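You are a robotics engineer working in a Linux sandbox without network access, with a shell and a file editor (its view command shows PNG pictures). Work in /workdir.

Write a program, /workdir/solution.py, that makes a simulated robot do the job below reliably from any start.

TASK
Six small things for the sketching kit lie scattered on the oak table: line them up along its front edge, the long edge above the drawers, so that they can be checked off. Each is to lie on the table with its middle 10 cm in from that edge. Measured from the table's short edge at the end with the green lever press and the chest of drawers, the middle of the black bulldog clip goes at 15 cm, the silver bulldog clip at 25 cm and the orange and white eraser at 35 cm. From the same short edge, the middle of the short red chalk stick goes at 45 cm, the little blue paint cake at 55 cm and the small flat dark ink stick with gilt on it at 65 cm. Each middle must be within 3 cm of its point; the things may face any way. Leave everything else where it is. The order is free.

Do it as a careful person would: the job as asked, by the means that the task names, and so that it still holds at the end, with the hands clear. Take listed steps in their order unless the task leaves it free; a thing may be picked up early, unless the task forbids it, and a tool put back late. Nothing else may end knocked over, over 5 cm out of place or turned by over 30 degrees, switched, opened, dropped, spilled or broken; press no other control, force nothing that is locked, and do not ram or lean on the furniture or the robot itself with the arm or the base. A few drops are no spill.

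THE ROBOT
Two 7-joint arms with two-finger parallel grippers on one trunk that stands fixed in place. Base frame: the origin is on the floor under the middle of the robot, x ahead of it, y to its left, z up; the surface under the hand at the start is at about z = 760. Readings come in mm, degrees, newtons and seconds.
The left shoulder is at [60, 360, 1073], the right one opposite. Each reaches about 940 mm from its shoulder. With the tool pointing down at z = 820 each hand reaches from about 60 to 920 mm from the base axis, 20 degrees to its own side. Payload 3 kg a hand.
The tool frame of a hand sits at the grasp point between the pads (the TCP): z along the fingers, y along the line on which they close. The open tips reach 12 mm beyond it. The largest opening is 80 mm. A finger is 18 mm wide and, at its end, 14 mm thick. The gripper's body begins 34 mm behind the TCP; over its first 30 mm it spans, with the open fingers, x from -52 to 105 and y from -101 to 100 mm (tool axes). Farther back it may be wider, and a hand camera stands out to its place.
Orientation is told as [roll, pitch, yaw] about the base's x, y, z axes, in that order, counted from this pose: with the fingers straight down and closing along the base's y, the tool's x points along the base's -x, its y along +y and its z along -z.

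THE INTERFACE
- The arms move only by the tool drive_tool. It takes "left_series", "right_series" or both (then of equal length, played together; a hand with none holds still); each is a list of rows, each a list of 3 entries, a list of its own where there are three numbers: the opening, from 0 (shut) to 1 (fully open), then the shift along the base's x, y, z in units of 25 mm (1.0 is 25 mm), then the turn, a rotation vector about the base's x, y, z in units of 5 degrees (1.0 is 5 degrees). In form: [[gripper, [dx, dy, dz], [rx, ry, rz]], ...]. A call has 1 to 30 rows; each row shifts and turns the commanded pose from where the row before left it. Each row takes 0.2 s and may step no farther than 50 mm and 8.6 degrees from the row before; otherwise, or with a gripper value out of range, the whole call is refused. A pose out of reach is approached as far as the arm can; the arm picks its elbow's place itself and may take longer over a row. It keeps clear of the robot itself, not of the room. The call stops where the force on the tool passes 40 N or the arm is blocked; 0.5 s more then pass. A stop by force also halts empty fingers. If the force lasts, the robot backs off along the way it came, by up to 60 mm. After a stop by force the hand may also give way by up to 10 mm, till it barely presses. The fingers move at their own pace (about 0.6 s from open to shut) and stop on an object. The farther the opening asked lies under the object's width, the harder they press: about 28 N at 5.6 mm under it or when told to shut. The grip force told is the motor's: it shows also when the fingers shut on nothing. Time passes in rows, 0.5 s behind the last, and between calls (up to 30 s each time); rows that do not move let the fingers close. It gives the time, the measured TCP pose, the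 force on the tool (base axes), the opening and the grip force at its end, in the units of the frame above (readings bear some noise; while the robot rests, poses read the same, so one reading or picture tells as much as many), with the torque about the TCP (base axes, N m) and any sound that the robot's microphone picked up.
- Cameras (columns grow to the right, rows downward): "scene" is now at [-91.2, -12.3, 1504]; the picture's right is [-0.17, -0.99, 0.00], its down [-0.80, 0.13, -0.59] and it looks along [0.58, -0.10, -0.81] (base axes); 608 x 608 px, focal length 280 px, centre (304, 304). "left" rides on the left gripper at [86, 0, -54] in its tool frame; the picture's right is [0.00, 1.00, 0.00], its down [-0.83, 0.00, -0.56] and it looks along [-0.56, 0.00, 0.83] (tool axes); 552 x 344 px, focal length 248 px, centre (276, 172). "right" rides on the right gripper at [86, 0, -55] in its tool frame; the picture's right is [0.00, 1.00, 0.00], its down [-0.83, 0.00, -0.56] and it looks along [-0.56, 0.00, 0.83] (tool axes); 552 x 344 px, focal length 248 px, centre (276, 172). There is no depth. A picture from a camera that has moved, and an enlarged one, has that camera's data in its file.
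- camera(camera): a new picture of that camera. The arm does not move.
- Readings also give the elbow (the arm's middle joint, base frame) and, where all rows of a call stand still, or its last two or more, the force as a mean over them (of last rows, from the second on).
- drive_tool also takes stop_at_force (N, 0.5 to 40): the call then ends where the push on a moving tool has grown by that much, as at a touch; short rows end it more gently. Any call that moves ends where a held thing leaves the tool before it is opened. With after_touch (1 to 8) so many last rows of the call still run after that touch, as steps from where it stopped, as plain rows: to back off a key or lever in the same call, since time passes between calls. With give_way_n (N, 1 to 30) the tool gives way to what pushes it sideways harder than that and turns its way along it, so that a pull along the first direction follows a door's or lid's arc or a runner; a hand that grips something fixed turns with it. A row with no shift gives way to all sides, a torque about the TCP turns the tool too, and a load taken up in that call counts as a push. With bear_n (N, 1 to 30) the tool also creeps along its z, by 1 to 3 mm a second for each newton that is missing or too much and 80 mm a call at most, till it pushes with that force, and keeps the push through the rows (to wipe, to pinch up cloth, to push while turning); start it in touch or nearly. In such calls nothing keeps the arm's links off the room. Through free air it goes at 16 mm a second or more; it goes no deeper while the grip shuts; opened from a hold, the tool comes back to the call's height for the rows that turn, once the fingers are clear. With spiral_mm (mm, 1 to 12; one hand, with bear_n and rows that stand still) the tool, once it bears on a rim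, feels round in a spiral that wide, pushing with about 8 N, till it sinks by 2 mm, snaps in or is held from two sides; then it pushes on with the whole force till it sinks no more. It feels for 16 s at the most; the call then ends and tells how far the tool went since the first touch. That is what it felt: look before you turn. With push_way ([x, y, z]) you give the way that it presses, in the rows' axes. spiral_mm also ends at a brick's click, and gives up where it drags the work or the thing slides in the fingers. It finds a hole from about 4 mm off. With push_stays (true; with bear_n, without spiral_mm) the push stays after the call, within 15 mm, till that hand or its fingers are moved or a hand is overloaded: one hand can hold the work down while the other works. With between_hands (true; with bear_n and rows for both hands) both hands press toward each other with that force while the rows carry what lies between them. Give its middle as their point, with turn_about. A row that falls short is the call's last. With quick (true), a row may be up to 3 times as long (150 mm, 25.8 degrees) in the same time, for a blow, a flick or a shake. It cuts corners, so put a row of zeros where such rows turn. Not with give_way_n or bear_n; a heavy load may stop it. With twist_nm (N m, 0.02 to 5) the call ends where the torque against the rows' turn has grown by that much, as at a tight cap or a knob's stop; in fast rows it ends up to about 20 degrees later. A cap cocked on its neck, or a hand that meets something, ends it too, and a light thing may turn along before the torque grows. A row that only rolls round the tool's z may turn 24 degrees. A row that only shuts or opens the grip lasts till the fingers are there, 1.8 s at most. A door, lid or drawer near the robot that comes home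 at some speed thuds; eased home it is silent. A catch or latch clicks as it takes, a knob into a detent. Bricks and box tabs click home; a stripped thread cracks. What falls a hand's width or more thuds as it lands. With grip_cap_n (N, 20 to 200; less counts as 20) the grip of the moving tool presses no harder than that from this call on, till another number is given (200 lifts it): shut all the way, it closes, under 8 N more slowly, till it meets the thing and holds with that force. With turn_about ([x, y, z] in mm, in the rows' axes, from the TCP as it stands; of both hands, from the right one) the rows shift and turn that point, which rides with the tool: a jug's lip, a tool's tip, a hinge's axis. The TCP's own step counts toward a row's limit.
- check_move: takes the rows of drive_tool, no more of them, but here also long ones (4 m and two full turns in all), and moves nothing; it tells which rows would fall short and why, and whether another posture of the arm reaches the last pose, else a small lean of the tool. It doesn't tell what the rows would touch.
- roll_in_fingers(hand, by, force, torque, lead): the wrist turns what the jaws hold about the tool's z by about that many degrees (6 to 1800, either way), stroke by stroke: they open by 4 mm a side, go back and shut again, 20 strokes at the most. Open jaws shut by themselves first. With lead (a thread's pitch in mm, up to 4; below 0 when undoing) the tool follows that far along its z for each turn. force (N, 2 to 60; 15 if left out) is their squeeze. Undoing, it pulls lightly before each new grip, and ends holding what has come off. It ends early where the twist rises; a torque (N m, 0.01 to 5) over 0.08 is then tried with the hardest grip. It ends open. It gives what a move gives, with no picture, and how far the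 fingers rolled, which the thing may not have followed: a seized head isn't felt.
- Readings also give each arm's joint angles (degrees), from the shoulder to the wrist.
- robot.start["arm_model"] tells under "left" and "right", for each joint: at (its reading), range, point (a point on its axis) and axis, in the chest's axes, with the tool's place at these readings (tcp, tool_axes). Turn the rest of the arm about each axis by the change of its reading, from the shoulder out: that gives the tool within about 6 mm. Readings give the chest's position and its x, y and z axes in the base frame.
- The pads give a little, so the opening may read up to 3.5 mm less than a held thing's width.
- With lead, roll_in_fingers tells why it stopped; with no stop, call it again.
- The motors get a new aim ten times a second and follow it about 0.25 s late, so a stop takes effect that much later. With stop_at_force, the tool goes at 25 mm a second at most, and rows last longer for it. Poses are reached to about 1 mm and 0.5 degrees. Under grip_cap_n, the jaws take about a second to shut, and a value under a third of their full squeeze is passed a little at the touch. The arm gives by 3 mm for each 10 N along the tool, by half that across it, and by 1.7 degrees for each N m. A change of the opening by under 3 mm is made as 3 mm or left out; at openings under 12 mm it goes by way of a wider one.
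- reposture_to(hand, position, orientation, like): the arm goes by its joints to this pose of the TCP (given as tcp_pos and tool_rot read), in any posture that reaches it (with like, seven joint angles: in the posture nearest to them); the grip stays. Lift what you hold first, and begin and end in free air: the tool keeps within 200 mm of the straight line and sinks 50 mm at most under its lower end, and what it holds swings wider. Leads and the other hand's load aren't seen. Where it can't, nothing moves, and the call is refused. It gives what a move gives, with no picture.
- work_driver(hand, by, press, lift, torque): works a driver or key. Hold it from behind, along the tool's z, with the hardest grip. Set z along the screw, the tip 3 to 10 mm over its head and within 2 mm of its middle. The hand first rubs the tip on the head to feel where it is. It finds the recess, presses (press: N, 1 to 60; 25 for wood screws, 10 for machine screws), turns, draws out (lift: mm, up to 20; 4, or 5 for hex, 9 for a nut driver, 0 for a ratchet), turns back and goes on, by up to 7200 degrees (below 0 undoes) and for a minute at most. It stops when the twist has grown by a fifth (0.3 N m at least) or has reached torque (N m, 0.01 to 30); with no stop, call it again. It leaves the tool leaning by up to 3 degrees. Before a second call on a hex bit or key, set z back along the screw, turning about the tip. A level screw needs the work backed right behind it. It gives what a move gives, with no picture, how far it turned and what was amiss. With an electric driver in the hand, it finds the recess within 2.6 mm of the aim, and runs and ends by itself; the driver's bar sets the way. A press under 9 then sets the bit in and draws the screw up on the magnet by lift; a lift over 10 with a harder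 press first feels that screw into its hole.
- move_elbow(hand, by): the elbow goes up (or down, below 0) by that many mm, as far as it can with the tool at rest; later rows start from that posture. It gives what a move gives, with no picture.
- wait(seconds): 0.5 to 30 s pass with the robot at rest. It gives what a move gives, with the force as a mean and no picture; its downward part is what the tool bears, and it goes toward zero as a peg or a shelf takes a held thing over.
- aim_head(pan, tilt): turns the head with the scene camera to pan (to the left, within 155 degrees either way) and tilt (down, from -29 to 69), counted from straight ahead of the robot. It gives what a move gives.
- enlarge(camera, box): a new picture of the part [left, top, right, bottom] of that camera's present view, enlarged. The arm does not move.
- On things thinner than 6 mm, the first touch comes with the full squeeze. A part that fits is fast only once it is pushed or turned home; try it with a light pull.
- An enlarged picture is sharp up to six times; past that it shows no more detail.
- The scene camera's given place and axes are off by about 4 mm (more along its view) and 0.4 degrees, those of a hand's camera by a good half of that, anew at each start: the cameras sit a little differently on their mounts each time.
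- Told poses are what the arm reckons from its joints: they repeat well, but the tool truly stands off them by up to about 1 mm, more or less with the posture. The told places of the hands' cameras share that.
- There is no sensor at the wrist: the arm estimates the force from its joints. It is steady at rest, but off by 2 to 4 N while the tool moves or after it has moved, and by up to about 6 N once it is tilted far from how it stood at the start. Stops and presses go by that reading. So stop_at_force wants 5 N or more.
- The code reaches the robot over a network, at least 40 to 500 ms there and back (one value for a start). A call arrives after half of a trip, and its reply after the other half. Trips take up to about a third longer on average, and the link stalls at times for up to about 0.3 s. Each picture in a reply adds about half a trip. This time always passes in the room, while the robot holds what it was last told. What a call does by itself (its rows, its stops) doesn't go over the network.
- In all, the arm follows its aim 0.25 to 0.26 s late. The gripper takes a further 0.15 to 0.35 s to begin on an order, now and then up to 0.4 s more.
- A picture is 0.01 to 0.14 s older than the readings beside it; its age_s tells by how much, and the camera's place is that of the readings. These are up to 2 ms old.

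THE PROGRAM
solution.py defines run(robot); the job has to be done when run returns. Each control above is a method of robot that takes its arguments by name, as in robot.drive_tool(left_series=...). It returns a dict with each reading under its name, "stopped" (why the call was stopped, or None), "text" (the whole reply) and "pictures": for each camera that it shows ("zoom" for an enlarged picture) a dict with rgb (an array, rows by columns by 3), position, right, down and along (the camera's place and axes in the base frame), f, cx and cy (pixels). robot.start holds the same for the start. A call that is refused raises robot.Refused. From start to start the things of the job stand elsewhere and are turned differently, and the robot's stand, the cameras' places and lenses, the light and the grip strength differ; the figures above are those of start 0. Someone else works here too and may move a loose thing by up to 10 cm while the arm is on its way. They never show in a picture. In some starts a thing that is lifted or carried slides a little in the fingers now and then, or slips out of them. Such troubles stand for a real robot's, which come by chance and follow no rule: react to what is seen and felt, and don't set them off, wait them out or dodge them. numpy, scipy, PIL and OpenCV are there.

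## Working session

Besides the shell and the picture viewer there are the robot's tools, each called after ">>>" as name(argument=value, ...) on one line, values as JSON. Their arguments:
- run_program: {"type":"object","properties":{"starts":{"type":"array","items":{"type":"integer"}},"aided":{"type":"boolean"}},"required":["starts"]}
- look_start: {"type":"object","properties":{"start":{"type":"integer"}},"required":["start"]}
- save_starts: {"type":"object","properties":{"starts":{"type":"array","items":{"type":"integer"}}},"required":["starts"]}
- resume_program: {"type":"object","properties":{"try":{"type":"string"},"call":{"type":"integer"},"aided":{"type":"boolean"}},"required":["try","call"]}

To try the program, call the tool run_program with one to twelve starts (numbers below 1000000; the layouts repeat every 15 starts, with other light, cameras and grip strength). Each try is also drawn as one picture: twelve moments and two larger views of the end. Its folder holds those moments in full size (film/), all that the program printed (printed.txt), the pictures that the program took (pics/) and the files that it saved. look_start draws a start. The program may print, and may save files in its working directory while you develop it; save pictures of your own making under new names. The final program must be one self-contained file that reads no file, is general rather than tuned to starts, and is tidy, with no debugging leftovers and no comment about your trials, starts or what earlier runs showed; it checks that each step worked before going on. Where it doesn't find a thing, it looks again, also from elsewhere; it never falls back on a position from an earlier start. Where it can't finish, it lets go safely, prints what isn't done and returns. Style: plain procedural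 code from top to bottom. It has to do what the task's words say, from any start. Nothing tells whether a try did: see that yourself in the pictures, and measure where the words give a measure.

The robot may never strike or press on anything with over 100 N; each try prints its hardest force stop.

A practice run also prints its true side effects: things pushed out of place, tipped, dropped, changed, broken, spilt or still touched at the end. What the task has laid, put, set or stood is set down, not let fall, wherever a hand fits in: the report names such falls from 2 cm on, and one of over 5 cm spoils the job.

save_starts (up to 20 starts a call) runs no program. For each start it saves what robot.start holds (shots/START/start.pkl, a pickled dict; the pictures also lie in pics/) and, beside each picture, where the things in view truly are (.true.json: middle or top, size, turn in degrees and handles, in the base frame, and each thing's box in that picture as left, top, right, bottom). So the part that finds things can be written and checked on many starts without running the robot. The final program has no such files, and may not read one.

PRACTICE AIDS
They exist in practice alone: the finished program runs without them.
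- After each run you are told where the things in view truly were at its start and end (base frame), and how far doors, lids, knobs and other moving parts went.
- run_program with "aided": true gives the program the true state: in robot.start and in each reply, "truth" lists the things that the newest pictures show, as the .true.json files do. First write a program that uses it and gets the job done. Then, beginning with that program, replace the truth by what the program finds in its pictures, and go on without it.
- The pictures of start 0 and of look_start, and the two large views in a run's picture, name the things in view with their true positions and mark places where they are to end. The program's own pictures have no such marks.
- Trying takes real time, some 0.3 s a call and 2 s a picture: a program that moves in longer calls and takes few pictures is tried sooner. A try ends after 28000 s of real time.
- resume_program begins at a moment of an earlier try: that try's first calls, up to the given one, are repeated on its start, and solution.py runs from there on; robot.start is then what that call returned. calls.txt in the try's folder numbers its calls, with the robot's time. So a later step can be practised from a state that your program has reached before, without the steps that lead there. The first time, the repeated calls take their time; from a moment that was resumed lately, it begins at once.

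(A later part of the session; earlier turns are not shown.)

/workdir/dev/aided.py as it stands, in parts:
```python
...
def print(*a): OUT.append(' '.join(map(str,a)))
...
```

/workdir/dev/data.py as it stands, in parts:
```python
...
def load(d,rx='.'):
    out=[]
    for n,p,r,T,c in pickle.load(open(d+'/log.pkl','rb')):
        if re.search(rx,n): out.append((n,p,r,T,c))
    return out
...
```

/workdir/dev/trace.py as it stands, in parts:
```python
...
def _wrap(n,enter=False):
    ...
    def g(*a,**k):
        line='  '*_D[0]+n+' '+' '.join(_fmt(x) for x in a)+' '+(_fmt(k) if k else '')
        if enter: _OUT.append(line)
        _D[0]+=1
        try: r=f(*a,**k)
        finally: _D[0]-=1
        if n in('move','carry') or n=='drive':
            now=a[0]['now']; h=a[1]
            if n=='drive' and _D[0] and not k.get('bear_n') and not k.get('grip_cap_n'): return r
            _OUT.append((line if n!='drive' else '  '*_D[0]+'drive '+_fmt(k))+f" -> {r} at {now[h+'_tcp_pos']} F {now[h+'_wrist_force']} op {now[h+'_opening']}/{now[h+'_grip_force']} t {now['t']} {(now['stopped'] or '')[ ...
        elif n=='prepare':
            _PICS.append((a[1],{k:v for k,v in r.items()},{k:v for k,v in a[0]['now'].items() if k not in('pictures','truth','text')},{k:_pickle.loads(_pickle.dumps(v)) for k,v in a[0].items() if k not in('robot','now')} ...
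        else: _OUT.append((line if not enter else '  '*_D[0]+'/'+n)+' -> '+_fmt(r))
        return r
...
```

>>> run_program(starts=[42,43,44,45,46,47,48,49,50,51,52,53])

```text
start 42: the program ran to its end; ended at 269 s after 148 calls; force stops 0; side effects: none; picture: runs/015_start42/film.png
truly, at the start (base frame, mm): bulldog clip middle [523.0, -140.0, 765.0], turned -87.0 degrees; oak table front strip top [425.0, 350.0, 760.0], turned -90.0 degrees; bulldog clip middle [477.0, -211.0, 765.0], turned -157.0 degrees; eraser middle [540.0, 27.0, 766.0], turned -90.0 degrees; red chalk middle [462.0, 88.0, 764.0], turned -90.0 degrees; cobalt blue cake middle [464.0, 207.0, 764.0], turned -174.0 degrees; gilt ink stick middle [735.0, 239.0, 764.0], turned -90.0 degrees; embosser lever middle [667.0, -310.0, 969.0], turned to -0.0 degrees (shut 0.0, open 50.0); bulldog clip jaw middle [480.0, -210.0, 771.0], turned to -0.0 degrees (shut 0.0, open 32.0); bulldog clip jaw middle [523.0, -137.0, 771.0], turned to -0.0 degrees (shut 0.0, open 32.0); quill pen middle [634.0, 339.0, 763.0], turned -91.0 degrees; embossing die middle [732.0, -310.0, 817.0], slid to 0.0 (shut 0.0, open 12.0); brown pencil stub middle [646.0, 333.0, 762.0], turned -92.0 degrees; fine red brush middle [659.0, 339.0, 761.0], turned -91.0 degrees; blotted card middle [608.0, -340.0, 761.0], turned -87.0 degrees; dip pen middle [675.0, 328.0, 764.0], turned -90.0 degrees
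truly, at the end (base frame, mm): bulldog clip middle [398.0, -298.0, 765.0], turned -179.0 degrees; oak table front strip top [425.0, 350.0, 760.0], turned -90.0 degrees; bulldog clip middle [397.0, -198.0, 765.0], turned 180.0 degrees; eraser middle [397.0, -99.0, 766.0], turned 180.0 degrees; red chalk middle [397.0, 2.0, 764.0], turned -92.0 degrees; cobalt blue cake middle [399.0, 99.0, 764.0], turned 180.0 degrees; gilt ink stick middle [401.0, 201.0, 764.0], turned -90.0 degrees; embosser lever middle [667.0, -310.0, 969.0], turned to -0.0 degrees (shut 0.0, open 50.0); bulldog clip jaw middle [401.0, -298.0, 771.0], turned to -0.0 degrees (shut 0.0, open 32.0); bulldog clip jaw middle [400.0, -198.0, 771.0], turned to -0.0 degrees (shut 0.0, open 32.0); blotted card middle [608.0, -340.0, 761.0], turned -87.0 degrees; quill pen middle [634.0, 339.0, 763.0], turned -91.0 degrees; brown pencil stub middle [646.0, 333.0, 762.0], turned -92.0 degrees; fine red brush middle [659.0, 339.0, 761.0], turned -91.0 degrees; dip pen middle [675.0, 328.0, 764.0], turned -90.0 degrees
truly, parts that move: embosser lever turns from 0 (shut) to 50 (open) degrees: -0 at the start, -0 to -0 on the way, -0 at the end; bulldog clip jaw turns from 0 (shut) to 32 (open) degrees: -0 at the start, -0 to -0 on the way, -0 at the end; bulldog clip jaw turns from 0 (shut) to 32 (open) degrees: -0 at the start, -0 to -0 on the way, -0 at the end; embossing die slides from 0 (shut) to 12 (open) mm: 0 at the start, 0 to 0 on the way, 0 at the end; supply drawer slides from 0 (shut) to 320 (open) mm: 0 at the start, 0 to 0 on the way, 0 at the end; bulldog clip jaw turns from 0 (shut) to 32 (open) degrees: -0 at the start, -0 to -0 on the way, -0 at the end; bulldog clip jaw turns from 0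 (shut) to 32 (open) degrees: -0 at the start, -0 to -0 on the way, -0 at the end; bulldog clip jaw turns from 0 (shut) to 32 (open) degrees: -0 at the start, -0 to -0 on the way, -0 at the end
All six things are lined up.

start 43: the program ran to its end; ended at 364 s after 190 calls; force stops 0; side effects: none; picture: runs/015_start43/film.png
truly, at the start (base frame, mm): bulldog clip middle [552.0, -89.0, 765.0], turned -41.0 degrees; oak table front strip top [475.0, 350.0, 760.0], turned -90.0 degrees; bulldog clip middle [546.0, -299.0, 765.0], turned -70.0 degrees; eraser middle [589.0, 19.0, 766.0], turned -90.0 degrees; red chalk middle [465.0, 151.0, 764.0], turned -90.0 degrees; cobalt blue cake middle [516.0, 221.0, 764.0], turned -41.0 degrees; gilt ink stick middle [800.0, 238.0, 764.0], turned -90.0 degrees; embosser lever middle [717.0, -310.0, 969.0], turned to -0.0 degrees (shut 0.0, open 50.0); bulldog clip jaw middle [545.0, -296.0, 771.0], turned to -0.0 degrees (shut 0.0, open 32.0); bulldog clip jaw middle [549.0, -87.0, 771.0], turned to -0.0 degrees (shut 0.0, open 32.0); blotted card middle [658.0, -340.0, 761.0], turned -87.0 degrees; embossing die middle [782.0, -310.0, 817.0], slid to 0.0 (shut 0.0, open 12.0); small presentation card middle [755.0, -160.0, 761.0], turned -84.0 degrees; trial card middle [665.0, -35.0, 761.0], turned -94.0 degrees; quill pen middle [684.0, 339.0, 763.0], turned -91.0 degrees; brown pencil stub middle [696.0, 333.0, 762.0], turned -92.0 degrees
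truly, at the end (base frame, mm): bulldog clip middle [449.0, -299.0, 765.0], turned 0.0 degrees; oak table front strip top [475.0, 350.0, 760.0], turned -90.0 degrees; bulldog clip middle [449.0, -199.0, 765.0], turned 0.0 degrees; eraser middle [451.0, -99.0, 766.0], turned -179.0 degrees; red chalk middle [448.0, 2.0, 764.0], turned -90.0 degrees; cobalt blue cake middle [448.0, 101.0, 764.0], turned 0.0 degrees; gilt ink stick middle [448.0, 201.0, 764.0], turned -90.0 degrees; bulldog clip jaw middle [446.0, -299.0, 771.0], turned to -0.0 degrees (shut 0.0, open 32.0); embosser lever middle [717.0, -310.0, 969.0], turned to -0.0 degrees (shut 0.0, open 50.0); bulldog clip jaw middle [446.0, -199.0, 771.0], turned to -0.0 degrees (shut 0.0, open 32.0); blotted card middle [658.0, -340.0, 761.0], turned -87.0 degrees; quill pen middle [684.0, 339.0, 763.0], turned -91.0 degrees
truly, parts that move: embosser lever turns from 0 (shut) to 50 (open) degrees: -0 at the start, -0 to -0 on the way, -0 at the end; bulldog clip jaw turns from 0 (shut) to 32 (open) degrees: -0 at the start, -0 to -0 on the way, -0 at the end; bulldog clip jaw turns from 0 (shut) to 32 (open) degrees: -0 at the start, -0 to -0 on the way, -0 at the end; embossing die slides from 0 (shut) to 12 (open) mm: 0 at the start, 0 to 0 on the way, 0 at the end; bulldog clip jaw turns from 0 (shut) to 32 (open) degrees: -0 at the start, -0 to -0 on the way, -0 at the end; supply drawer slides from 0 (shut) to 320 (open) mm: 0 at the start, 0 to 0 on the way, 0 at the end; right ribbon tab turns from 0 (shut) to 50 (open) degrees: -1 at the start, -1 to -1 on the way, -1 at the end; bulldog clip jaw turns from 0 (shut) to 32 (open) degrees: 0 at the start, 0 to 0 on the way, 0 at the end
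All six things are lined up.

start 44: the program ran to its end; ended at 289 s after 148 calls; force stops 0; side effects: none; picture: runs/015_start44/film.png
truly, at the start (base frame, mm): bulldog clip middle [482.0, -207.0, 765.0], turned 96.0 degrees; oak table front strip top [475.0, 300.0, 760.0], turned -90.0 degrees; bulldog clip middle [534.0, -335.0, 765.0], turned -138.0 degrees; eraser middle [599.0, 30.0, 766.0], turned -90.0 degrees; red chalk middle [597.0, -157.0, 764.0], turned -90.0 degrees; cobalt blue cake middle [538.0, 85.0, 764.0], turned -51.0 degrees; gilt ink stick middle [735.0, 158.0, 764.0], turned -90.0 degrees; embosser lever middle [717.0, -360.0, 969.0], turned to -0.0 degrees (shut 0.0, open 50.0); bulldog clip jaw middle [482.0, -210.0, 771.0], turned to -0.0 degrees (shut 0.0, open 32.0); slate inkstone middle [750.0, 65.0, 770.0], turned -90.0 degrees; quill pen middle [684.0, 289.0, 763.0], turned -91.0 degrees; brown pencil stub middle [696.0, 283.0, 762.0], turned -92.0 degrees; bulldog clip jaw middle [537.0, -333.0, 771.0], turned to -0.0 degrees (shut 0.0, open 32.0); fine red brush middle [709.0, 289.0, 761.0], turned -91.0 degrees; dip pen middle [725.0, 278.0, 764.0], turned -90.0 degrees; trial card middle [665.0, -85.0, 761.0], turned -94.0 degrees
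truly, at the end (base frame, mm): bulldog clip middle [450.0, -349.0, 765.0], turned 1.0 degrees; oak table front strip top [475.0, 300.0, 760.0], turned -90.0 degrees; bulldog clip middle [450.0, -249.0, 765.0], turned 180.0 degrees; eraser middle [448.0, -148.0, 766.0], turned -179.0 degrees; red chalk middle [449.0, -44.0, 764.0], turned -90.0 degrees; cobalt blue cake middle [451.0, 51.0, 764.0], turned 0.0 degrees; gilt ink stick middle [451.0, 150.0, 764.0], turned -90.0 degrees; bulldog clip jaw middle [447.0, -349.0, 771.0], turned to -0.0 degrees (shut 0.0, open 32.0); embosser lever middle [717.0, -360.0, 969.0], turned to -0.0 degrees (shut 0.0, open 50.0); bulldog clip jaw middle [453.0, -249.0, 771.0], turned to -0.0 degrees (shut 0.0, open 32.0); blotted card middle [658.0, -390.0, 761.0], turned -87.0 degrees
truly, parts that move: embosser lever turns from 0 (shut) to 50 (open) degrees: -0 at the start, -0 to -0 on the way, -0 at the end; bulldog clip jaw turns from 0 (shut) to 32 (open) degrees: -0 at the start, -0 to -0 on the way, -0 at the end; bulldog clip jaw turns from 0 (shut) to 32 (open) degrees: -0 at the start, -0 to -0 on the way, -0 at the end; embossing die slides from 0 (shut) to 12 (open) mm: 0 at the start, 0 to 0 on the way, 0 at the end; supply drawer slides from 0 (shut) to 320 (open) mm: 0 at the start, 0 to 0 on the way, 0 at the end; bulldog clip jaw turns from 0 (shut) to 32 (open) degrees: -0 at the start, -0 to -0 on the way, -0 at the end; bulldog clip jaw turns from 0 (shut) to 32 (open) degrees: -0 at the start, -0 to -0 on the way, -0 at the end; bulldog clip jaw turns from 0 (shut) to 32 (open) degrees: -0 at the start, -0 to -0 on the way, -0 at the end
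All six things are lined up.

start 45: the program ran to its end; ended at 266 s after 148 calls; force stops 0; side effects: none; picture: runs/015_start45/film.png
truly, at the start (base frame, mm): bulldog clip middle [527.0, -161.0, 765.0], turned -137.0 degrees; oak table front strip top [525.0, 400.0, 760.0], turned -90.0 degrees; bulldog clip middle [607.0, -361.0, 765.0], turned -133.0 degrees; eraser middle [562.0, 102.0, 766.0], turned -90.0 degrees; red chalk middle [595.0, 118.0, 764.0], turned -90.0 degrees; cobalt blue cake middle [619.0, 257.0, 764.0], turned -47.0 degrees; gilt ink stick middle [884.0, 274.0, 764.0], turned -90.0 degrees; embosser lever middle [767.0, -260.0, 969.0], turned to -0.0 degrees (shut 0.0, open 50.0); bulldog clip jaw middle [530.0, -159.0, 771.0], turned to -0.0 degrees (shut 0.0, open 32.0); blotted card middle [708.0, -290.0, 761.0], turned -87.0 degrees; bulldog clip jaw middle [609.0, -358.0, 771.0], turned to -0.0 degrees (shut 0.0, open 32.0); embossing die middle [832.0, -260.0, 817.0], slid to 0.0 (shut 0.0, open 12.0); quill pen middle [734.0, 389.0, 763.0], turned -91.0 degrees; brown pencil stub middle [746.0, 383.0, 762.0], turned -92.0 degrees; small presentation card middle [805.0, -110.0, 761.0], turned -84.0 degrees; fine red brush middle [759.0, 389.0, 761.0], turned -91.0 degrees
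truly, at the end (base frame, mm): bulldog clip middle [498.0, -248.0, 765.0], turned -179.0 degrees; oak table front strip top [525.0, 400.0, 760.0], turned -90.0 degrees; bulldog clip middle [498.0, -149.0, 765.0], turned 180.0 degrees; eraser middle [498.0, -48.0, 766.0], turned -89.0 degrees; red chalk middle [498.0, 51.0, 764.0], turned -89.0 degrees; cobalt blue cake middle [501.0, 153.0, 764.0], turned -1.0 degrees; gilt ink stick middle [499.0, 254.0, 764.0], turned -90.0 degrees; bulldog clip jaw middle [501.0, -248.0, 771.0], turned to -0.0 degrees (shut 0.0, open 32.0); bulldog clip jaw middle [501.0, -149.0, 771.0], turned to -0.0 degrees (shut 0.0, open 32.0); embosser lever middle [767.0, -260.0, 969.0], turned to -0.0 degrees (shut 0.0, open 50.0)
truly, parts that move: embosser lever turns from 0 (shut) to 50 (open) degrees: -0 at the start, -0 to -0 on the way, -0 at the end; bulldog clip jaw turns from 0 (shut) to 32 (open) degrees: -0 at the start, -0 to -0 on the way, -0 at the end; bulldog clip jaw turns from 0 (shut) to 32 (open) degrees: -0 at the start, -0 to -0 on the way, -0 at the end; embossing die slides from 0 (shut) to 12 (open) mm: 0 at the start, 0 to 0 on the way, 0 at the end; supply drawer slides from 0 (shut) to 320 (open) mm: 0 at the start, 0 to 0 on the way, 0 at the end; bulldog clip jaw turns from 0 (shut) to 32 (open) degrees: -0 at the start, -0 to -0 on the way, -0 at the end; bulldog clip jaw turns from 0 (shut) to 32 (open) degrees: -0 at the start, -0 to -0 on the way, -0 at the end; bulldog clip jaw turns from 0 (shut) to 32 (open) degrees: -0 at the start, -0 to -0 on the way, -0 at the end
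All six things are lined up.

start 46: the program ran to its end; ended at 337 s after 169 calls; force stops 1, the hardest at 40 N; side effects: none; picture: runs/015_start46/film.png
truly, at the start (base frame, mm): bulldog clip middle [497.0, -88.0, 765.0], turned 51.0 degrees; oak table front strip top [475.0, 450.0, 760.0], turned -90.0 degrees; bulldog clip middle [488.0, -290.0, 765.0], turned -81.0 degrees; eraser middle [553.0, 162.0, 766.0], turned -90.0 degrees; red chalk middle [525.0, 163.0, 764.0], turned -90.0 degrees; cobalt blue cake middle [513.0, 315.0, 764.0], turned 33.0 degrees; gilt ink stick middle [777.0, 336.0, 764.0], turned -90.0 degrees; bulldog clip jaw middle [495.0, -90.0, 771.0], turned to -0.0 degrees (shut 0.0, open 32.0); embosser lever middle [717.0, -210.0, 969.0], turned to -0.0 degrees (shut 0.0, open 50.0); bulldog clip jaw middle [488.0, -287.0, 771.0], turned to -0.0 degrees (shut 0.0, open 32.0); trial card middle [665.0, 65.0, 761.0], turned -94.0 degrees; blotted card middle [658.0, -240.0, 761.0], turned -87.0 degrees; slate inkstone middle [750.0, 215.0, 770.0], turned -90.0 degrees; supply drawer middle [582.0, 100.0, 665.0], slid to 0.0 (shut 0.0, open 320.0); quill pen middle [684.0, 439.0, 763.0], turned -91.0 degrees; fine red brush middle [709.0, 439.0, 761.0], turned -91.0 degrees
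truly, at the end (base frame, mm): bulldog clip middle [448.0, -201.0, 765.0], turned 0.0 degrees; oak table front strip top [475.0, 450.0, 760.0], turned -90.0 degrees; bulldog clip middle [450.0, -100.0, 765.0], turned -179.0 degrees; eraser middle [445.0, 1.0, 766.0], turned 0.0 degrees; red chalk middle [447.0, 100.0, 764.0], turned -89.0 degrees; cobalt blue cake middle [449.0, 199.0, 764.0], turned 0.0 degrees; gilt ink stick middle [448.0, 301.0, 764.0], turned -90.0 degrees; bulldog clip jaw middle [445.0, -201.0, 771.0], turned to -0.0 degrees (shut 0.0, open 32.0); embosser lever middle [717.0, -210.0, 969.0], turned to -0.0 degrees (shut 0.0, open 50.0); quill pen middle [684.0, 439.0, 763.0], turned -91.0 degrees; brown pencil stub middle [696.0, 433.0, 762.0], turned -92.0 degrees
truly, parts that move: bulldog clip jaw turns from 0 (shut) to 32 (open) degrees: -0 at the start, -0 to -0 on the way, -0 at the end; embosser lever turns from 0 (shut) to 50 (open) degrees: -0 at the start, -0 to -0 on the way, -0 at the end; bulldog clip jaw turns from 0 (shut) to 32 (open) degrees: -0 at the start, -0 to -0 on the way, -0 at the end; supply drawer slides from 0 (shut) to 320 (open) mm: 0 at the start, 0 to 0 on the way, 0 at the end; embossing die slides from 0 (shut) to 12 (open) mm: 0 at the start, 0 to 0 on the way, 0 at the end; bulldog clip jaw turns from 0 (shut) to 32 (open) degrees: -0 at the start, -0 to -0 on the way, -0 at the end; bulldog clip jaw turns from 0 (shut) to 32 (open) degrees: -0 at the start, -0 to -0 on the way, -0 at the end; bulldog clip jaw turns from 0 (shut) to 32 (open) degrees: -0 at the start, -0 to -0 on the way, -0 at the end
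All six things are lined up.

start 47: the program ran to its end; ended at 325 s after 167 calls; force stops 0; side effects: none; picture: runs/015_start47/film.png
truly, at the start (base frame, mm): bulldog clip middle [519.0, -191.0, 765.0], turned -45.0 degrees; oak table front strip top [525.0, 350.0, 760.0], turned -90.0 degrees; bulldog clip middle [605.0, -274.0, 765.0], turned 171.0 degrees; eraser middle [636.0, 42.0, 766.0], turned -90.0 degrees; red chalk middle [477.0, 113.0, 764.0], turned -90.0 degrees; cobalt blue cake middle [551.0, 185.0, 764.0], turned 64.0 degrees; gilt ink stick middle [824.0, 253.0, 764.0], turned -90.0 degrees; embosser lever middle [767.0, -310.0, 969.0], turned to -0.0 degrees (shut 0.0, open 50.0); bulldog clip jaw middle [608.0, -274.0, 771.0], turned to -0.0 degrees (shut 0.0, open 32.0); blotted card middle [708.0, -340.0, 761.0], turned -87.0 degrees; bulldog clip jaw middle [517.0, -188.0, 771.0], turned to -0.0 degrees (shut 0.0, open 32.0); embossing die middle [832.0, -310.0, 817.0], slid to 0.0 (shut 0.0, open 12.0); quill pen middle [734.0, 339.0, 763.0], turned -91.0 degrees; brown pencil stub middle [746.0, 333.0, 762.0], turned -92.0 degrees; fine red brush middle [759.0, 339.0, 761.0], turned -91.0 degrees; dip pen middle [775.0, 328.0, 764.0], turned -90.0 degrees
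truly, at the end (base frame, mm): bulldog clip middle [497.0, -301.0, 765.0], turned 0.0 degrees; oak table front strip top [525.0, 350.0, 760.0], turned -90.0 degrees; bulldog clip middle [497.0, -199.0, 765.0], turned 180.0 degrees; eraser middle [500.0, -99.0, 766.0], turned 180.0 degrees; red chalk middle [502.0, -1.0, 764.0], turned -92.0 degrees; cobalt blue cake middle [500.0, 101.0, 764.0], turned 0.0 degrees; gilt ink stick middle [502.0, 200.0, 764.0], turned -90.0 degrees; bulldog clip jaw middle [494.0, -301.0, 771.0], turned to -0.0 degrees (shut 0.0, open 32.0); bulldog clip jaw middle [500.0, -199.0, 771.0], turned to -0.0 degrees (shut 0.0, open 32.0); embosser lever middle [767.0, -310.0, 969.0], turned to -0.0 degrees (shut 0.0, open 50.0)
truly, parts that move: embosser lever turns from 0 (shut) to 50 (open) degrees: -0 at the start, -0 to -0 on the way, -0 at the end; bulldog clip jaw turns from 0 (shut) to 32 (open) degrees: -0 at the start, -0 to -0 on the way, -0 at the end; bulldog clip jaw turns from 0 (shut) to 32 (open) degrees: -0 at the start, -0 to -0 on the way, -0 at the end; embossing die slides from 0 (shut) to 12 (open) mm: 0 at the start, 0 to 0 on the way, 0 at the end; supply drawer slides from 0 (shut) to 320 (open) mm: 0 at the start, 0 to 0 on the way, 0 at the end; bulldog clip jaw turns from 0 (shut) to 32 (open) degrees: -0 at the start, -0 to -0 on the way, -0 at the end; right ribbon tab turns from 0 (shut) to 50 (open) degrees: -1 at the start, -1.1 to -1 on the way, -1.1 at the end; bulldog clip jaw turns from 0 (shut) to 32 (open) degrees: -0 at the start, -0 to -0 on the way, -0 at the end
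All six things are lined up.

start 48: the program ran to its end; ended at 295 s after 148 calls; force stops 0; side effects: none; picture: runs/015_start48/film.png
truly, at the start (base frame, mm): bulldog clip middle [520.0, -114.0, 765.0], turned -125.0 degrees; oak table front strip top [475.0, 350.0, 760.0], turned -90.0 degrees; eraser middle [599.0, 44.0, 766.0], turned -90.0 degrees; red chalk middle [571.0, -45.0, 764.0], turned -90.0 degrees; cobalt blue cake middle [562.0, 103.0, 764.0], turned 57.0 degrees; gilt ink stick middle [768.0, 225.0, 764.0], turned -90.0 degrees; embosser lever middle [717.0, -310.0, 969.0], turned to -0.0 degrees (shut 0.0, open 50.0); bulldog clip jaw middle [536.0, -342.0, 771.0], turned to -0.0 degrees (shut 0.0, open 32.0); quill pen middle [684.0, 339.0, 763.0], turned -91.0 degrees; brown pencil stub middle [696.0, 333.0, 762.0], turned -92.0 degrees; blotted card middle [658.0, -340.0, 761.0], turned -87.0 degrees; slate inkstone middle [750.0, 115.0, 770.0], turned -90.0 degrees; fine red brush middle [709.0, 339.0, 761.0], turned -91.0 degrees; bulldog clip jaw middle [522.0, -111.0, 771.0], turned to -0.0 degrees (shut 0.0, open 32.0); dip pen middle [725.0, 328.0, 764.0], turned -90.0 degrees; trial card middle [665.0, -35.0, 761.0], turned -94.0 degrees
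truly, at the end (base frame, mm): bulldog clip middle [450.0, -300.0, 765.0], turned -178.0 degrees; oak table front strip top [475.0, 350.0, 760.0], turned -90.0 degrees; bulldog clip middle [451.0, -200.0, 765.0], turned 0.0 degrees; eraser middle [449.0, -98.0, 766.0], turned 0.0 degrees; red chalk middle [447.0, 1.0, 764.0], turned -89.0 degrees; cobalt blue cake middle [445.0, 100.0, 764.0], turned 1.0 degrees; gilt ink stick middle [448.0, 201.0, 764.0], turned -90.0 degrees; bulldog clip jaw middle [453.0, -300.0, 771.0], turned to -0.0 degrees (shut 0.0, open 32.0); embosser lever middle [717.0, -310.0, 969.0], turned to -0.0 degrees (shut 0.0, open 50.0); bulldog clip jaw middle [448.0, -200.0, 771.0], turned to -0.0 degrees (shut 0.0, open 32.0); blotted card middle [658.0, -340.0, 761.0], turned -87.0 degrees; quill pen middle [684.0, 339.0, 763.0], turned -91.0 degrees
truly, parts that move: embosser lever turns from 0 (shut) to 50 (open) degrees: -0 at the start, -0 to -0 on the way, -0 at the end; bulldog clip jaw turns from 0 (shut) to 32 (open) degrees: -0 at the start, -0 to -0 on the way, -0 at the end; bulldog clip jaw turns from 0 (shut) to 32 (open) degrees: -0 at the start, -0 to -0 on the way, -0 at the end; embossing die slides from 0 (shut) to 12 (open) mm: 0 at the start, 0 to 0 on the way, 0 at the end; bulldog clip jaw turns from 0 (shut) to 32 (open) degrees: -0 at the start, -0 to -0 on the way, -0 at the end; supply drawer slides from 0 (shut) to 320 (open) mm: 0 at the start, 0 to 0 on the way, 0 at the end; bulldog clip jaw turns from 0 (shut) to 32 (open) degrees: -0 at the start, -0 to -0 on the way, -0 at the end; bulldog clip jaw turns from 0 (shut) to 32 (open) degrees: -0 at the start, -0 to -0 on the way, -0 at the end
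All six things are lined up.

start 49: the program ran to its end; ended at 275 s after 148 calls; force stops 0; side effects: none; picture: runs/015_start49/film.png
truly, at the start (base frame, mm): oak table front strip top [475.0, 350.0, 760.0], turned -90.0 degrees; bulldog clip middle [559.0, -350.0, 765.0], turned 147.0 degrees; eraser middle [597.0, 77.0, 766.0], turned -90.0 degrees; red chalk middle [536.0, 27.0, 764.0], turned -90.0 degrees; cobalt blue cake middle [554.0, 132.0, 764.0], turned -5.0 degrees; gilt ink stick middle [815.0, 223.0, 764.0], turned -90.0 degrees; bulldog clip jaw middle [505.0, -211.0, 771.0], turned to -0.0 degrees (shut 0.0, open 32.0); embosser lever middle [717.0, -310.0, 969.0], turned to -0.0 degrees (shut 0.0, open 50.0); bulldog clip jaw middle [562.0, -352.0, 771.0], turned to -0.0 degrees (shut 0.0, open 32.0); quill pen middle [684.0, 339.0, 763.0], turned -91.0 degrees; brown pencil stub middle [696.0, 333.0, 762.0], turned -92.0 degrees; fine red brush middle [709.0, 339.0, 761.0], turned -91.0 degrees; dip pen middle [725.0, 328.0, 764.0], turned -90.0 degrees; slate inkstone middle [750.0, 115.0, 770.0], turned -90.0 degrees; blotted card middle [658.0, -340.0, 761.0], turned -87.0 degrees; right ribbon tab middle [778.0, 266.0, 763.0], turned to -1.0 degrees (shut 0.0, open 50.0)
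truly, at the end (base frame, mm): bulldog clip middle [452.0, -299.0, 765.0], turned 0.0 degrees; oak table front strip top [475.0, 350.0, 760.0], turned -90.0 degrees; bulldog clip middle [452.0, -201.0, 765.0], turned -180.0 degrees; eraser middle [445.0, -101.0, 766.0], turned 0.0 degrees; red chalk middle [450.0, 0.0, 764.0], turned -90.0 degrees; cobalt blue cake middle [452.0, 99.0, 764.0], turned 0.0 degrees; gilt ink stick middle [448.0, 202.0, 764.0], turned -89.0 degrees; bulldog clip jaw middle [449.0, -299.0, 771.0], turned to -0.0 degrees (shut 0.0, open 32.0); embosser lever middle [717.0, -310.0, 969.0], turned to -0.0 degrees (shut 0.0, open 50.0); bulldog clip jaw middle [455.0, -201.0, 771.0], turned to -0.0 degrees (shut 0.0, open 32.0); blotted card middle [658.0, -340.0, 761.0], turned -87.0 degrees; quill pen middle [684.0, 339.0, 763.0], turned -91.0 degrees
truly, parts that move: bulldog clip jaw turns from 0 (shut) to 32 (open) degrees: -0 at the start, -0 to -0 on the way, -0 at the end; embosser lever turns from 0 (shut) to 50 (open) degrees: -0 at the start, -0 to -0 on the way, -0 at the end; bulldog clip jaw turns from 0 (shut) to 32 (open) degrees: -0 at the start, -0 to -0 on the way, -0 at the end; right ribbon tab turns from 0 (shut) to 50 (open) degrees: -1 at the start, -1 to -1 on the way, -1 at the end; embossing die slides from 0 (shut) to 12 (open) mm: 0 at the start, 0 to 0 on the way, 0 at the end; supply drawer slides from 0 (shut) to 320 (open) mm: 0 at the start, 0 to 0 on the way, 0 at the end; bulldog clip jaw turns from 0 (shut) to 32 (open) degrees: -0 at the start, -0 to -0 on the way, -0 at the end; bulldog clip jaw turns from 0 (shut) to 32 (open) degrees: -0 at the start, -0 to -0 on the way, -0 at the end
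All six things are lined up.

start 50: the program ran to its end; ended at 275 s after 148 calls; force stops 0; side effects: none; picture: runs/015_start50/film.png
truly, at the start (base frame, mm): bulldog clip middle [483.0, -186.0, 765.0], turned -25.0 degrees; oak table front strip top [475.0, 350.0, 760.0], turned -90.0 degrees; bulldog clip middle [496.0, -405.0, 765.0], turned 24.0 degrees; eraser middle [511.0, 36.0, 766.0], turned -90.0 degrees; red chalk middle [537.0, -123.0, 764.0], turned -90.0 degrees; cobalt blue cake middle [541.0, 185.0, 764.0], turned -53.0 degrees; gilt ink stick middle [810.0, 207.0, 764.0], turned -90.0 degrees; embosser lever middle [717.0, -310.0, 969.0], turned to -0.0 degrees (shut 0.0, open 50.0); embossing die middle [782.0, -310.0, 817.0], slid to 0.0 (shut 0.0, open 12.0); blotted card middle [658.0, -340.0, 761.0], turned -87.0 degrees; bulldog clip jaw middle [493.0, -407.0, 771.0], turned to -0.0 degrees (shut 0.0, open 32.0); bulldog clip jaw middle [480.0, -185.0, 771.0], turned to -0.0 degrees (shut 0.0, open 32.0); trial card middle [665.0, -35.0, 761.0], turned -94.0 degrees; small presentation card middle [755.0, -160.0, 761.0], turned -84.0 degrees; slate inkstone middle [750.0, 115.0, 770.0], turned -90.0 degrees; quill pen middle [684.0, 339.0, 763.0], turned -91.0 degrees
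truly, at the end (base frame, mm): bulldog clip middle [452.0, -298.0, 765.0], turned 0.0 degrees; oak table front strip top [475.0, 350.0, 760.0], turned -90.0 degrees; bulldog clip middle [452.0, -198.0, 765.0], turned 0.0 degrees; eraser middle [452.0, -99.0, 766.0], turned 179.0 degrees; red chalk middle [452.0, 1.0, 764.0], turned -91.0 degrees; cobalt blue cake middle [451.0, 107.0, 764.0], turned 0.0 degrees; gilt ink stick middle [451.0, 201.0, 764.0], turned -90.0 degrees; bulldog clip jaw middle [449.0, -298.0, 771.0], turned to -0.0 degrees (shut 0.0, open 32.0); embosser lever middle [717.0, -310.0, 969.0], turned to -0.0 degrees (shut 0.0, open 50.0); bulldog clip jaw middle [449.0, -197.0, 771.0], turned to -0.0 degrees (shut 0.0, open 32.0); blotted card middle [658.0, -340.0, 761.0], turned -87.0 degrees; quill pen middle [684.0, 339.0, 763.0], turned -91.0 degrees
truly, parts that move: embosser lever turns from 0 (shut) to 50 (open) degrees: -0 at the start, -0 to -0 on the way, -0 at the end; embossing die slides from 0 (shut) to 12 (open) mm: 0 at the start, 0 to 0 on the way, 0 at the end; bulldog clip jaw turns from 0 (shut) to 32 (open) degrees: -0 at the start, -0 to -0 on the way, -0 at the end; bulldog clip jaw turns from 0 (shut) to 32 (open) degrees: -0 at the start, -0 to -0 on the way, -0 at the end; supply drawer slides from 0 (shut) to 320 (open) mm: 0 at the start, 0 to 0 on the way, 0 at the end; bulldog clip jaw turns from 0 (shut) to 32 (open) degrees: -0 at the start, -0 to -0 on the way, -0 at the end; bulldog clip jaw turns from 0 (shut) to 32 (open) degrees: -0 at the start, -0 to -0 on the way, -0 at the end; bulldog clip jaw turns from 0 (shut) to 32 (open) degrees: -0 at the start, -0 to -0 on the way, -0 at the end
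All six things are lined up.

start 51: the program ran to its end; ended at 313 s after 165 calls; force stops 0; side effects: none; picture: runs/015_start51/film.png
truly, at the start (base frame, mm): bulldog clip middle [624.0, -267.0, 765.0], turned -133.0 degrees; oak table front strip top [525.0, 350.0, 760.0], turned -90.0 degrees; bulldog clip middle [552.0, -385.0, 765.0], turned 34.0 degrees; eraser middle [625.0, 70.0, 766.0], turned -90.0 degrees; red chalk middle [568.0, 62.0, 764.0], turned -90.0 degrees; cobalt blue cake middle [615.0, 124.0, 764.0], turned -171.0 degrees; gilt ink stick middle [838.0, 248.0, 764.0], turned -90.0 degrees; bulldog clip jaw middle [549.0, -387.0, 771.0], turned to -0.0 degrees (shut 0.0, open 32.0); bulldog clip jaw middle [626.0, -264.0, 771.0], turned to -0.0 degrees (shut 0.0, open 32.0); embosser lever middle [767.0, -310.0, 969.0], turned to -0.0 degrees (shut 0.0, open 50.0); blotted card middle [708.0, -340.0, 761.0], turned -87.0 degrees; trial card middle [715.0, -35.0, 761.0], turned -94.0 degrees; slate inkstone middle [800.0, 115.0, 770.0], turned -90.0 degrees; embossing die middle [832.0, -310.0, 817.0], slid to 0.0 (shut 0.0, open 12.0); supply drawer middle [632.0, 0.0, 665.0], slid to 0.0 (shut 0.0, open 320.0); quill pen middle [734.0, 339.0, 763.0], turned -91.0 degrees
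truly, at the end (base frame, mm): bulldog clip middle [496.0, -301.0, 765.0], turned -180.0 degrees; oak table front strip top [525.0, 350.0, 760.0], turned -90.0 degrees; bulldog clip middle [497.0, -201.0, 765.0], turned 0.0 degrees; eraser middle [497.0, -100.0, 766.0], turned 0.0 degrees; red chalk middle [498.0, -2.0, 764.0], turned -89.0 degrees; cobalt blue cake middle [496.0, 100.0, 764.0], turned 180.0 degrees; gilt ink stick middle [500.0, 199.0, 764.0], turned -90.0 degrees; bulldog clip jaw middle [499.0, -301.0, 771.0], turned to -0.0 degrees (shut 0.0, open 32.0); bulldog clip jaw middle [494.0, -201.0, 771.0], turned to -0.0 degrees (shut 0.0, open 32.0); embosser lever middle [767.0, -310.0, 969.0], turned to -0.0 degrees (shut 0.0, open 50.0)
truly, parts that move: bulldog clip jaw turns from 0 (shut) to 32 (open) degrees: -0 at the start, -0 to -0 on the way, -0 at the end; bulldog clip jaw turns from 0 (shut) to 32 (open) degrees: -0 at the start, -0 to -0 on the way, -0 at the end; embosser lever turns from 0 (shut) to 50 (open) degrees: -0 at the start, -0 to -0 on the way, -0 at the end; embossing die slides from 0 (shut) to 12 (open) mm: 0 at the start, 0 to 0 on the way, 0 at the end; supply drawer slides from 0 (shut) to 320 (open) mm: 0 at the start, 0 to 0 on the way, 0 at the end; bulldog clip jaw turns from 0 (shut) to 32 (open) degrees: -0 at the start, -0 to -0 on the way, -0 at the end; right ribbon tab turns from 0 (shut) to 50 (open) degrees: -1 at the start, -1 to -1 on the way, -1 at the end; bulldog clip jaw turns from 0 (shut) to 32 (open) degrees: -0 at the start, -0 to -0 on the way, -0 at the end
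All six things are lined up.

start 52: the program ran to its end; ended at 278 s after 148 calls; force stops 0; side effects: none; picture: runs/015_start52/film.png
truly, at the start (base frame, mm): bulldog clip middle [606.0, -191.0, 765.0], turned 151.0 degrees; oak table front strip top [525.0, 350.0, 760.0], turned -90.0 degrees; bulldog clip middle [633.0, -375.0, 765.0], turned 17.0 degrees; eraser middle [627.0, 108.0, 766.0], turned -90.0 degrees; red chalk middle [591.0, 51.0, 764.0], turned -90.0 degrees; cobalt blue cake middle [629.0, 172.0, 764.0], turned -90.0 degrees; gilt ink stick middle [828.0, 241.0, 764.0], turned -90.0 degrees; quill pen middle [734.0, 339.0, 763.0], turned -91.0 degrees; brown pencil stub middle [746.0, 333.0, 762.0], turned -92.0 degrees; fine red brush middle [759.0, 339.0, 761.0], turned -91.0 degrees; dip pen middle [775.0, 328.0, 764.0], turned -90.0 degrees; embosser lever middle [767.0, -310.0, 969.0], turned to -0.0 degrees (shut 0.0, open 50.0); slant palette middle [826.0, 333.0, 772.0], turned -90.0 degrees; gamboge lump middle [836.0, 320.0, 776.0], turned -90.0 degrees; right ribbon tab middle [828.0, 266.0, 763.0], turned to -1.0 degrees (shut 0.0, open 50.0); wooden cover middle [825.0, 331.0, 763.0], turned -90.0 degrees
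truly, at the end (base frame, mm): bulldog clip middle [498.0, -300.0, 765.0], turned 180.0 degrees; oak table front strip top [525.0, 350.0, 760.0], turned -90.0 degrees; bulldog clip middle [499.0, -199.0, 765.0], turned 0.0 degrees; eraser middle [493.0, -100.0, 766.0], turned 0.0 degrees; red chalk middle [497.0, 0.0, 764.0], turned -88.0 degrees; cobalt blue cake middle [497.0, 98.0, 764.0], turned 0.0 degrees; gilt ink stick middle [498.0, 199.0, 764.0], turned -90.0 degrees; bulldog clip jaw middle [501.0, -300.0, 771.0], turned to -0.0 degrees (shut 0.0, open 32.0); bulldog clip jaw middle [496.0, -199.0, 771.0], turned to -0.0 degrees (shut 0.0, open 32.0); embosser lever middle [767.0, -310.0, 969.0], turned to -0.0 degrees (shut 0.0, open 50.0)
truly, parts that move: embosser lever turns from 0 (shut) to 50 (open) degrees: -0 at the start, -0 to -0 on the way, -0 at the end; right ribbon tab turns from 0 (shut) to 50 (open) degrees: -1 at the start, -1 to -1 on the way, -1 at the end; bulldog clip jaw turns from 0 (shut) to 32 (open) degrees: -0 at the start, -0 to -0 on the way, -0 at the end; bulldog clip jaw turns from 0 (shut) to 32 (open) degrees: -0 at the start, -0 to -0 on the way, -0 at the end; embossing die slides from 0 (shut) to 12 (open) mm: 0 at the start, 0 to 0 on the way, 0 at the end; bulldog clip jaw turns from 0 (shut) to 32 (open) degrees: -0 at the start, -0 to -0 on the way, -0 at the end; supply drawer slides from 0 (shut) to 320 (open) mm: 0 at the start, 0 to 0 on the way, 0 at the end; bulldog clip jaw turns from 0 (shut) to 32 (open) degrees: -0 at the start, -0 to -0 on the way, -0 at the end
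All six things are lined up.

start 53: the program ran to its end; ended at 282 s after 148 calls; force stops 1, the hardest at 40 N; side effects: none; picture: runs/015_start53/film.png
truly, at the start (base frame, mm): bulldog clip middle [481.0, -192.0, 765.0], turned 169.0 degrees; oak table front strip top [475.0, 350.0, 760.0], turned -90.0 degrees; bulldog clip middle [532.0, -380.0, 765.0], turned 3.0 degrees; eraser middle [541.0, 31.0, 766.0], turned -90.0 degrees; red chalk middle [594.0, -141.0, 764.0], turned -90.0 degrees; cobalt blue cake middle [543.0, 146.0, 764.0], turned -77.0 degrees; gilt ink stick middle [820.0, 210.0, 764.0], turned -90.0 degrees; embosser lever middle [717.0, -310.0, 969.0], turned to -0.0 degrees (shut 0.0, open 50.0); bulldog clip jaw middle [484.0, -192.0, 771.0], turned to -0.0 degrees (shut 0.0, open 32.0); bulldog clip jaw middle [529.0, -380.0, 771.0], turned to -0.0 degrees (shut 0.0, open 32.0); blotted card middle [658.0, -340.0, 761.0], turned -87.0 degrees; embossing die middle [782.0, -310.0, 817.0], slid to 0.0 (shut 0.0, open 12.0); small presentation card middle [755.0, -160.0, 761.0], turned -84.0 degrees; slate inkstone middle [750.0, 115.0, 770.0], turned -90.0 degrees; trial card middle [665.0, -35.0, 761.0], turned -94.0 degrees; quill pen middle [684.0, 339.0, 763.0], turned -91.0 degrees
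truly, at the end (base frame, mm): bulldog clip middle [452.0, -298.0, 765.0], turned 180.0 degrees; oak table front strip top [475.0, 350.0, 760.0], turned -90.0 degrees; bulldog clip middle [450.0, -199.0, 765.0], turned 0.0 degrees; eraser middle [451.0, -99.0, 766.0], turned -180.0 degrees; red chalk middle [450.0, 0.0, 764.0], turned -89.0 degrees; cobalt blue cake middle [450.0, 100.0, 764.0], turned 0.0 degrees; gilt ink stick middle [450.0, 202.0, 764.0], turned -90.0 degrees; bulldog clip jaw middle [454.0, -298.0, 771.0], turned to -0.0 degrees (shut 0.0, open 32.0); embosser lever middle [717.0, -310.0, 969.0], turned to -0.0 degrees (shut 0.0, open 50.0); bulldog clip jaw middle [447.0, -199.0, 771.0], turned to -0.0 degrees (shut 0.0, open 32.0); blotted card middle [658.0, -340.0, 761.0], turned -87.0 degrees; quill pen middle [684.0, 339.0, 763.0], turned -91.0 degrees
truly, parts that move: embosser lever turns from 0 (shut) to 50 (open) degrees: -0 at the start, -0 to -0 on the way, -0 at the end; bulldog clip jaw turns from 0 (shut) to 32 (open) degrees: -0 at the start, -0 to -0 on the way, -0 at the end; bulldog clip jaw turns from 0 (shut) to 32 (open) degrees: -0 at the start, -0 to -0 on the way, -0 at the end; embossing die slides from 0 (shut) to 12 (open) mm: 0 at the start, 0 to 0 on the way, 0 at the end; supply drawer slides from 0 (shut) to 320 (open) mm: 0 at the start, 0 to 0 on the way, 0 at the end; bulldog clip jaw turns from 0 (shut) to 32 (open) degrees: -0 at the start, -0 to -0 on the way, -0 at the end; bulldog clip jaw turns from 0 (shut) to 32 (open) degrees: -0 at the start, -0 to -0 on the way, -0 at the end; bulldog clip jaw turns from 0 (shut) to 32 (open) degrees: -0 at the start, -0 to -0 on the way, -0 at the end
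All six things are lined up.
```

View /workdir/runs/015_start46/film.png

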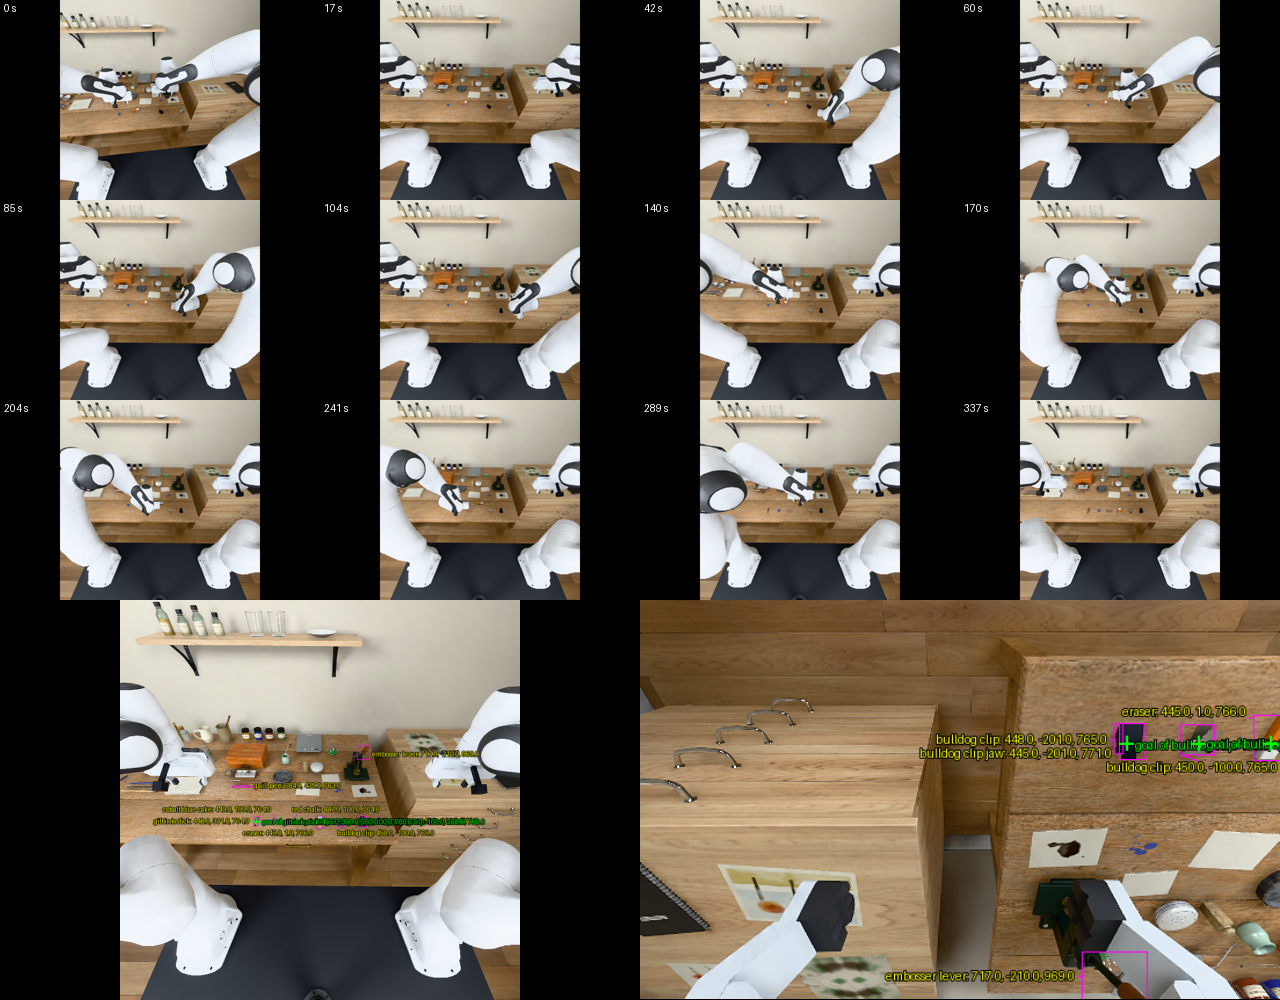

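View /workdir/runs/015_start53/film.png

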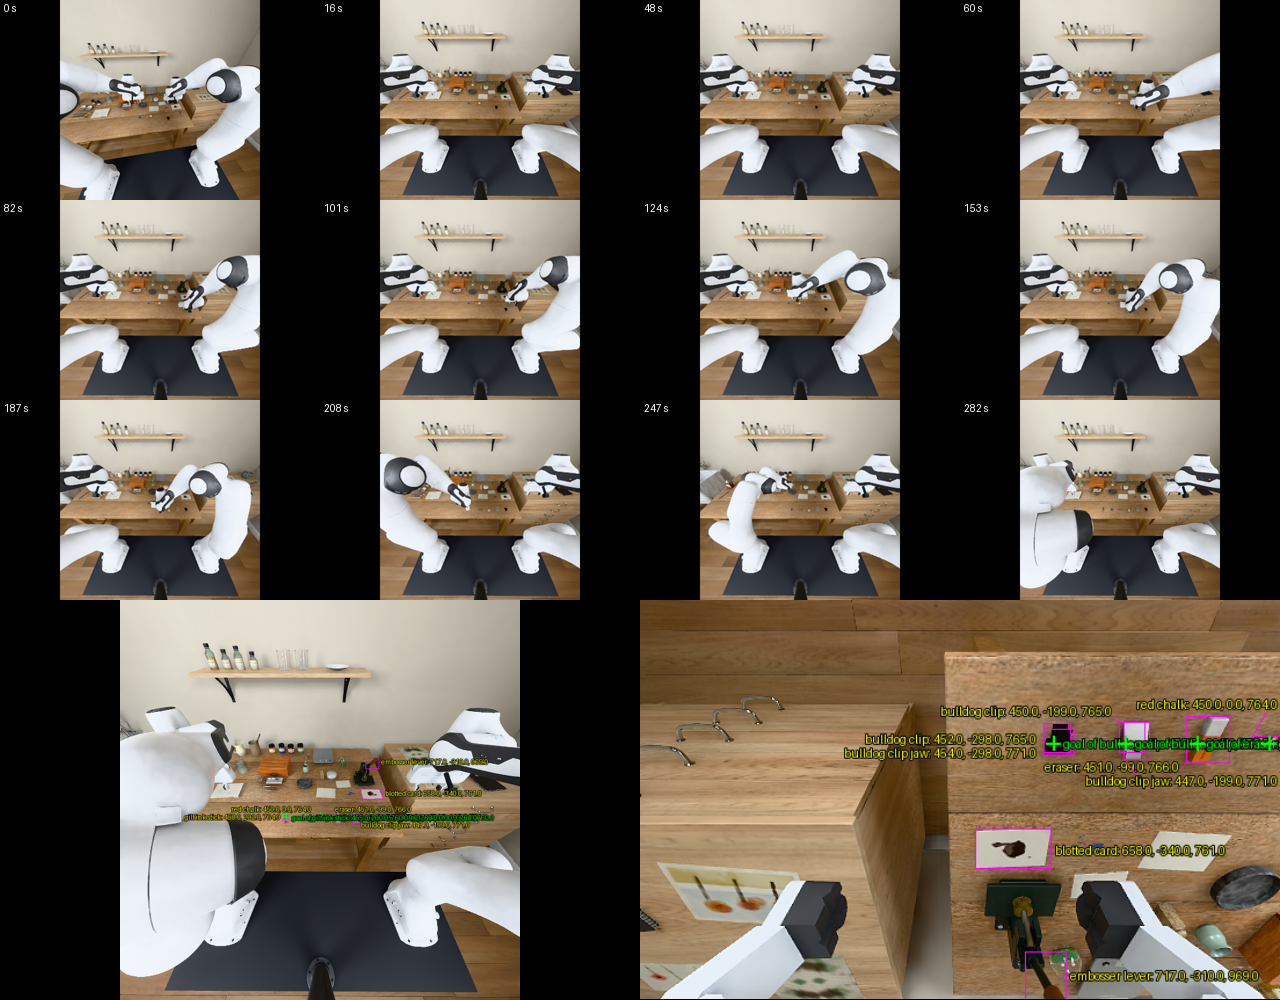

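```bash
cd /workdir; ls runs/015_start46 runs/015_start46/film; sed -n 15,24p runs/015_start53/calls.txt; grep -v "drive_tool$\|camera$\|enlarge$\|check_move$" runs/015_start46/calls.txt runs/015_start53/calls.txt | head; for s in 42 43 44 45 46 47 48 49 50 51 52 53; do echo $s $(awk '{print $4}' runs/015_start$s/calls.txt | sort | uniq -c); done
```

```text
runs/015_start46:
calls.txt
film
film.png
pics
printed.txt
solution.py

runs/015_start46/film:
00_0s.png
01_17s.png
02_42s.png
03_60s.png
04_85s.png
05_104s.png
06_140s.png
07_170s.png
08_204s.png
09_241s.png
10_289s.png
11_337s.png
15 16.3 s enlarge
16 16.5 s enlarge
17 34.0 s drive_tool
18 36.7 s drive_tool
19 40.3 s drive_tool
20 42.2 s drive_tool
21 44.0 s drive_tool
22 44.2 s camera
23 47.5 s drive_tool
24 50.5 s drive_tool
runs/015_start46/calls.txt:12 16.6 s aim_head
runs/015_start53/calls.txt:12 15.6 s aim_head
42 1 aim_head 40 camera 6 check_move 98 drive_tool 3 enlarge
43 1 aim_head 50 camera 8 check_move 128 drive_tool 3 enlarge
44 1 aim_head 40 camera 6 check_move 98 drive_tool 3 enlarge
45 1 aim_head 40 camera 6 check_move 98 drive_tool 3 enlarge
46 1 aim_head 45 camera 7 check_move 113 drive_tool 3 enlarge
47 1 aim_head 44 camera 8 check_move 111 drive_tool 3 enlarge
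48 1 aim_head 40 camera 6 check_move 98 drive_tool 3 enlarge
49 1 aim_head 40 camera 6 check_move 98 drive_tool 3 enlarge
50 1 aim_head 40 camera 6 check_move 98 drive_tool 3 enlarge
51 1 aim_head 44 camera 8 check_move 109 drive_tool 3 enlarge
52 1 aim_head 40 camera 6 check_move 98 drive_tool 3 enlarge
53 1 aim_head 40 camera 6 check_move 98 drive_tool 3 enlarge
```

```bash
cd /workdir; sed -i 's/\[:90\]}/[:330]}/' dev/trace.py; python3 - <<'E'
p='dev/trace.py'; s=open(p).read()
s=s.replace("""t {now['t']} {""","""t {now['t']} el {now[h+'_elbow']} j {np.round(now[h+'_joint angles']).astype(int).tolist()} {""")
s=s.replace("if n=='drive' and _D[0] and not k.get('bear_n') and not k.get('grip_cap_n'): return r","if n=='drive' and _D[0] and not k.get('bear_n') and not k.get('grip_cap_n') and 'passed' not in (now['stopped'] or ''): return r")
open(p,'w').write(s)
E
cat dev/full.py dev/trace.py > solution.py; python3 -c "import ast;ast.parse(open('solution.py').read())"; python3 -c "
import pickle;d=pickle.load(open('shots/13/start.pkl','rb'));print([k for k in d])"
```

```text
['stopped', 'text', 't', 'left_tcp_pos', 'left_tool_rot', 'left_wrist_force', 'left_torque', 'left_opening', 'left_grip_force', 'left_joint angles', 'left_elbow', 'right_tcp_pos', 'right_tool_rot', 'right_wrist_force', 'right_torque', 'right_opening', 'right_grip_force', 'right_joint angles', 'right_elbow', 'chest position', 'chest axes', 'head pan, tilt', 'pictures', 'arm_model']
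```

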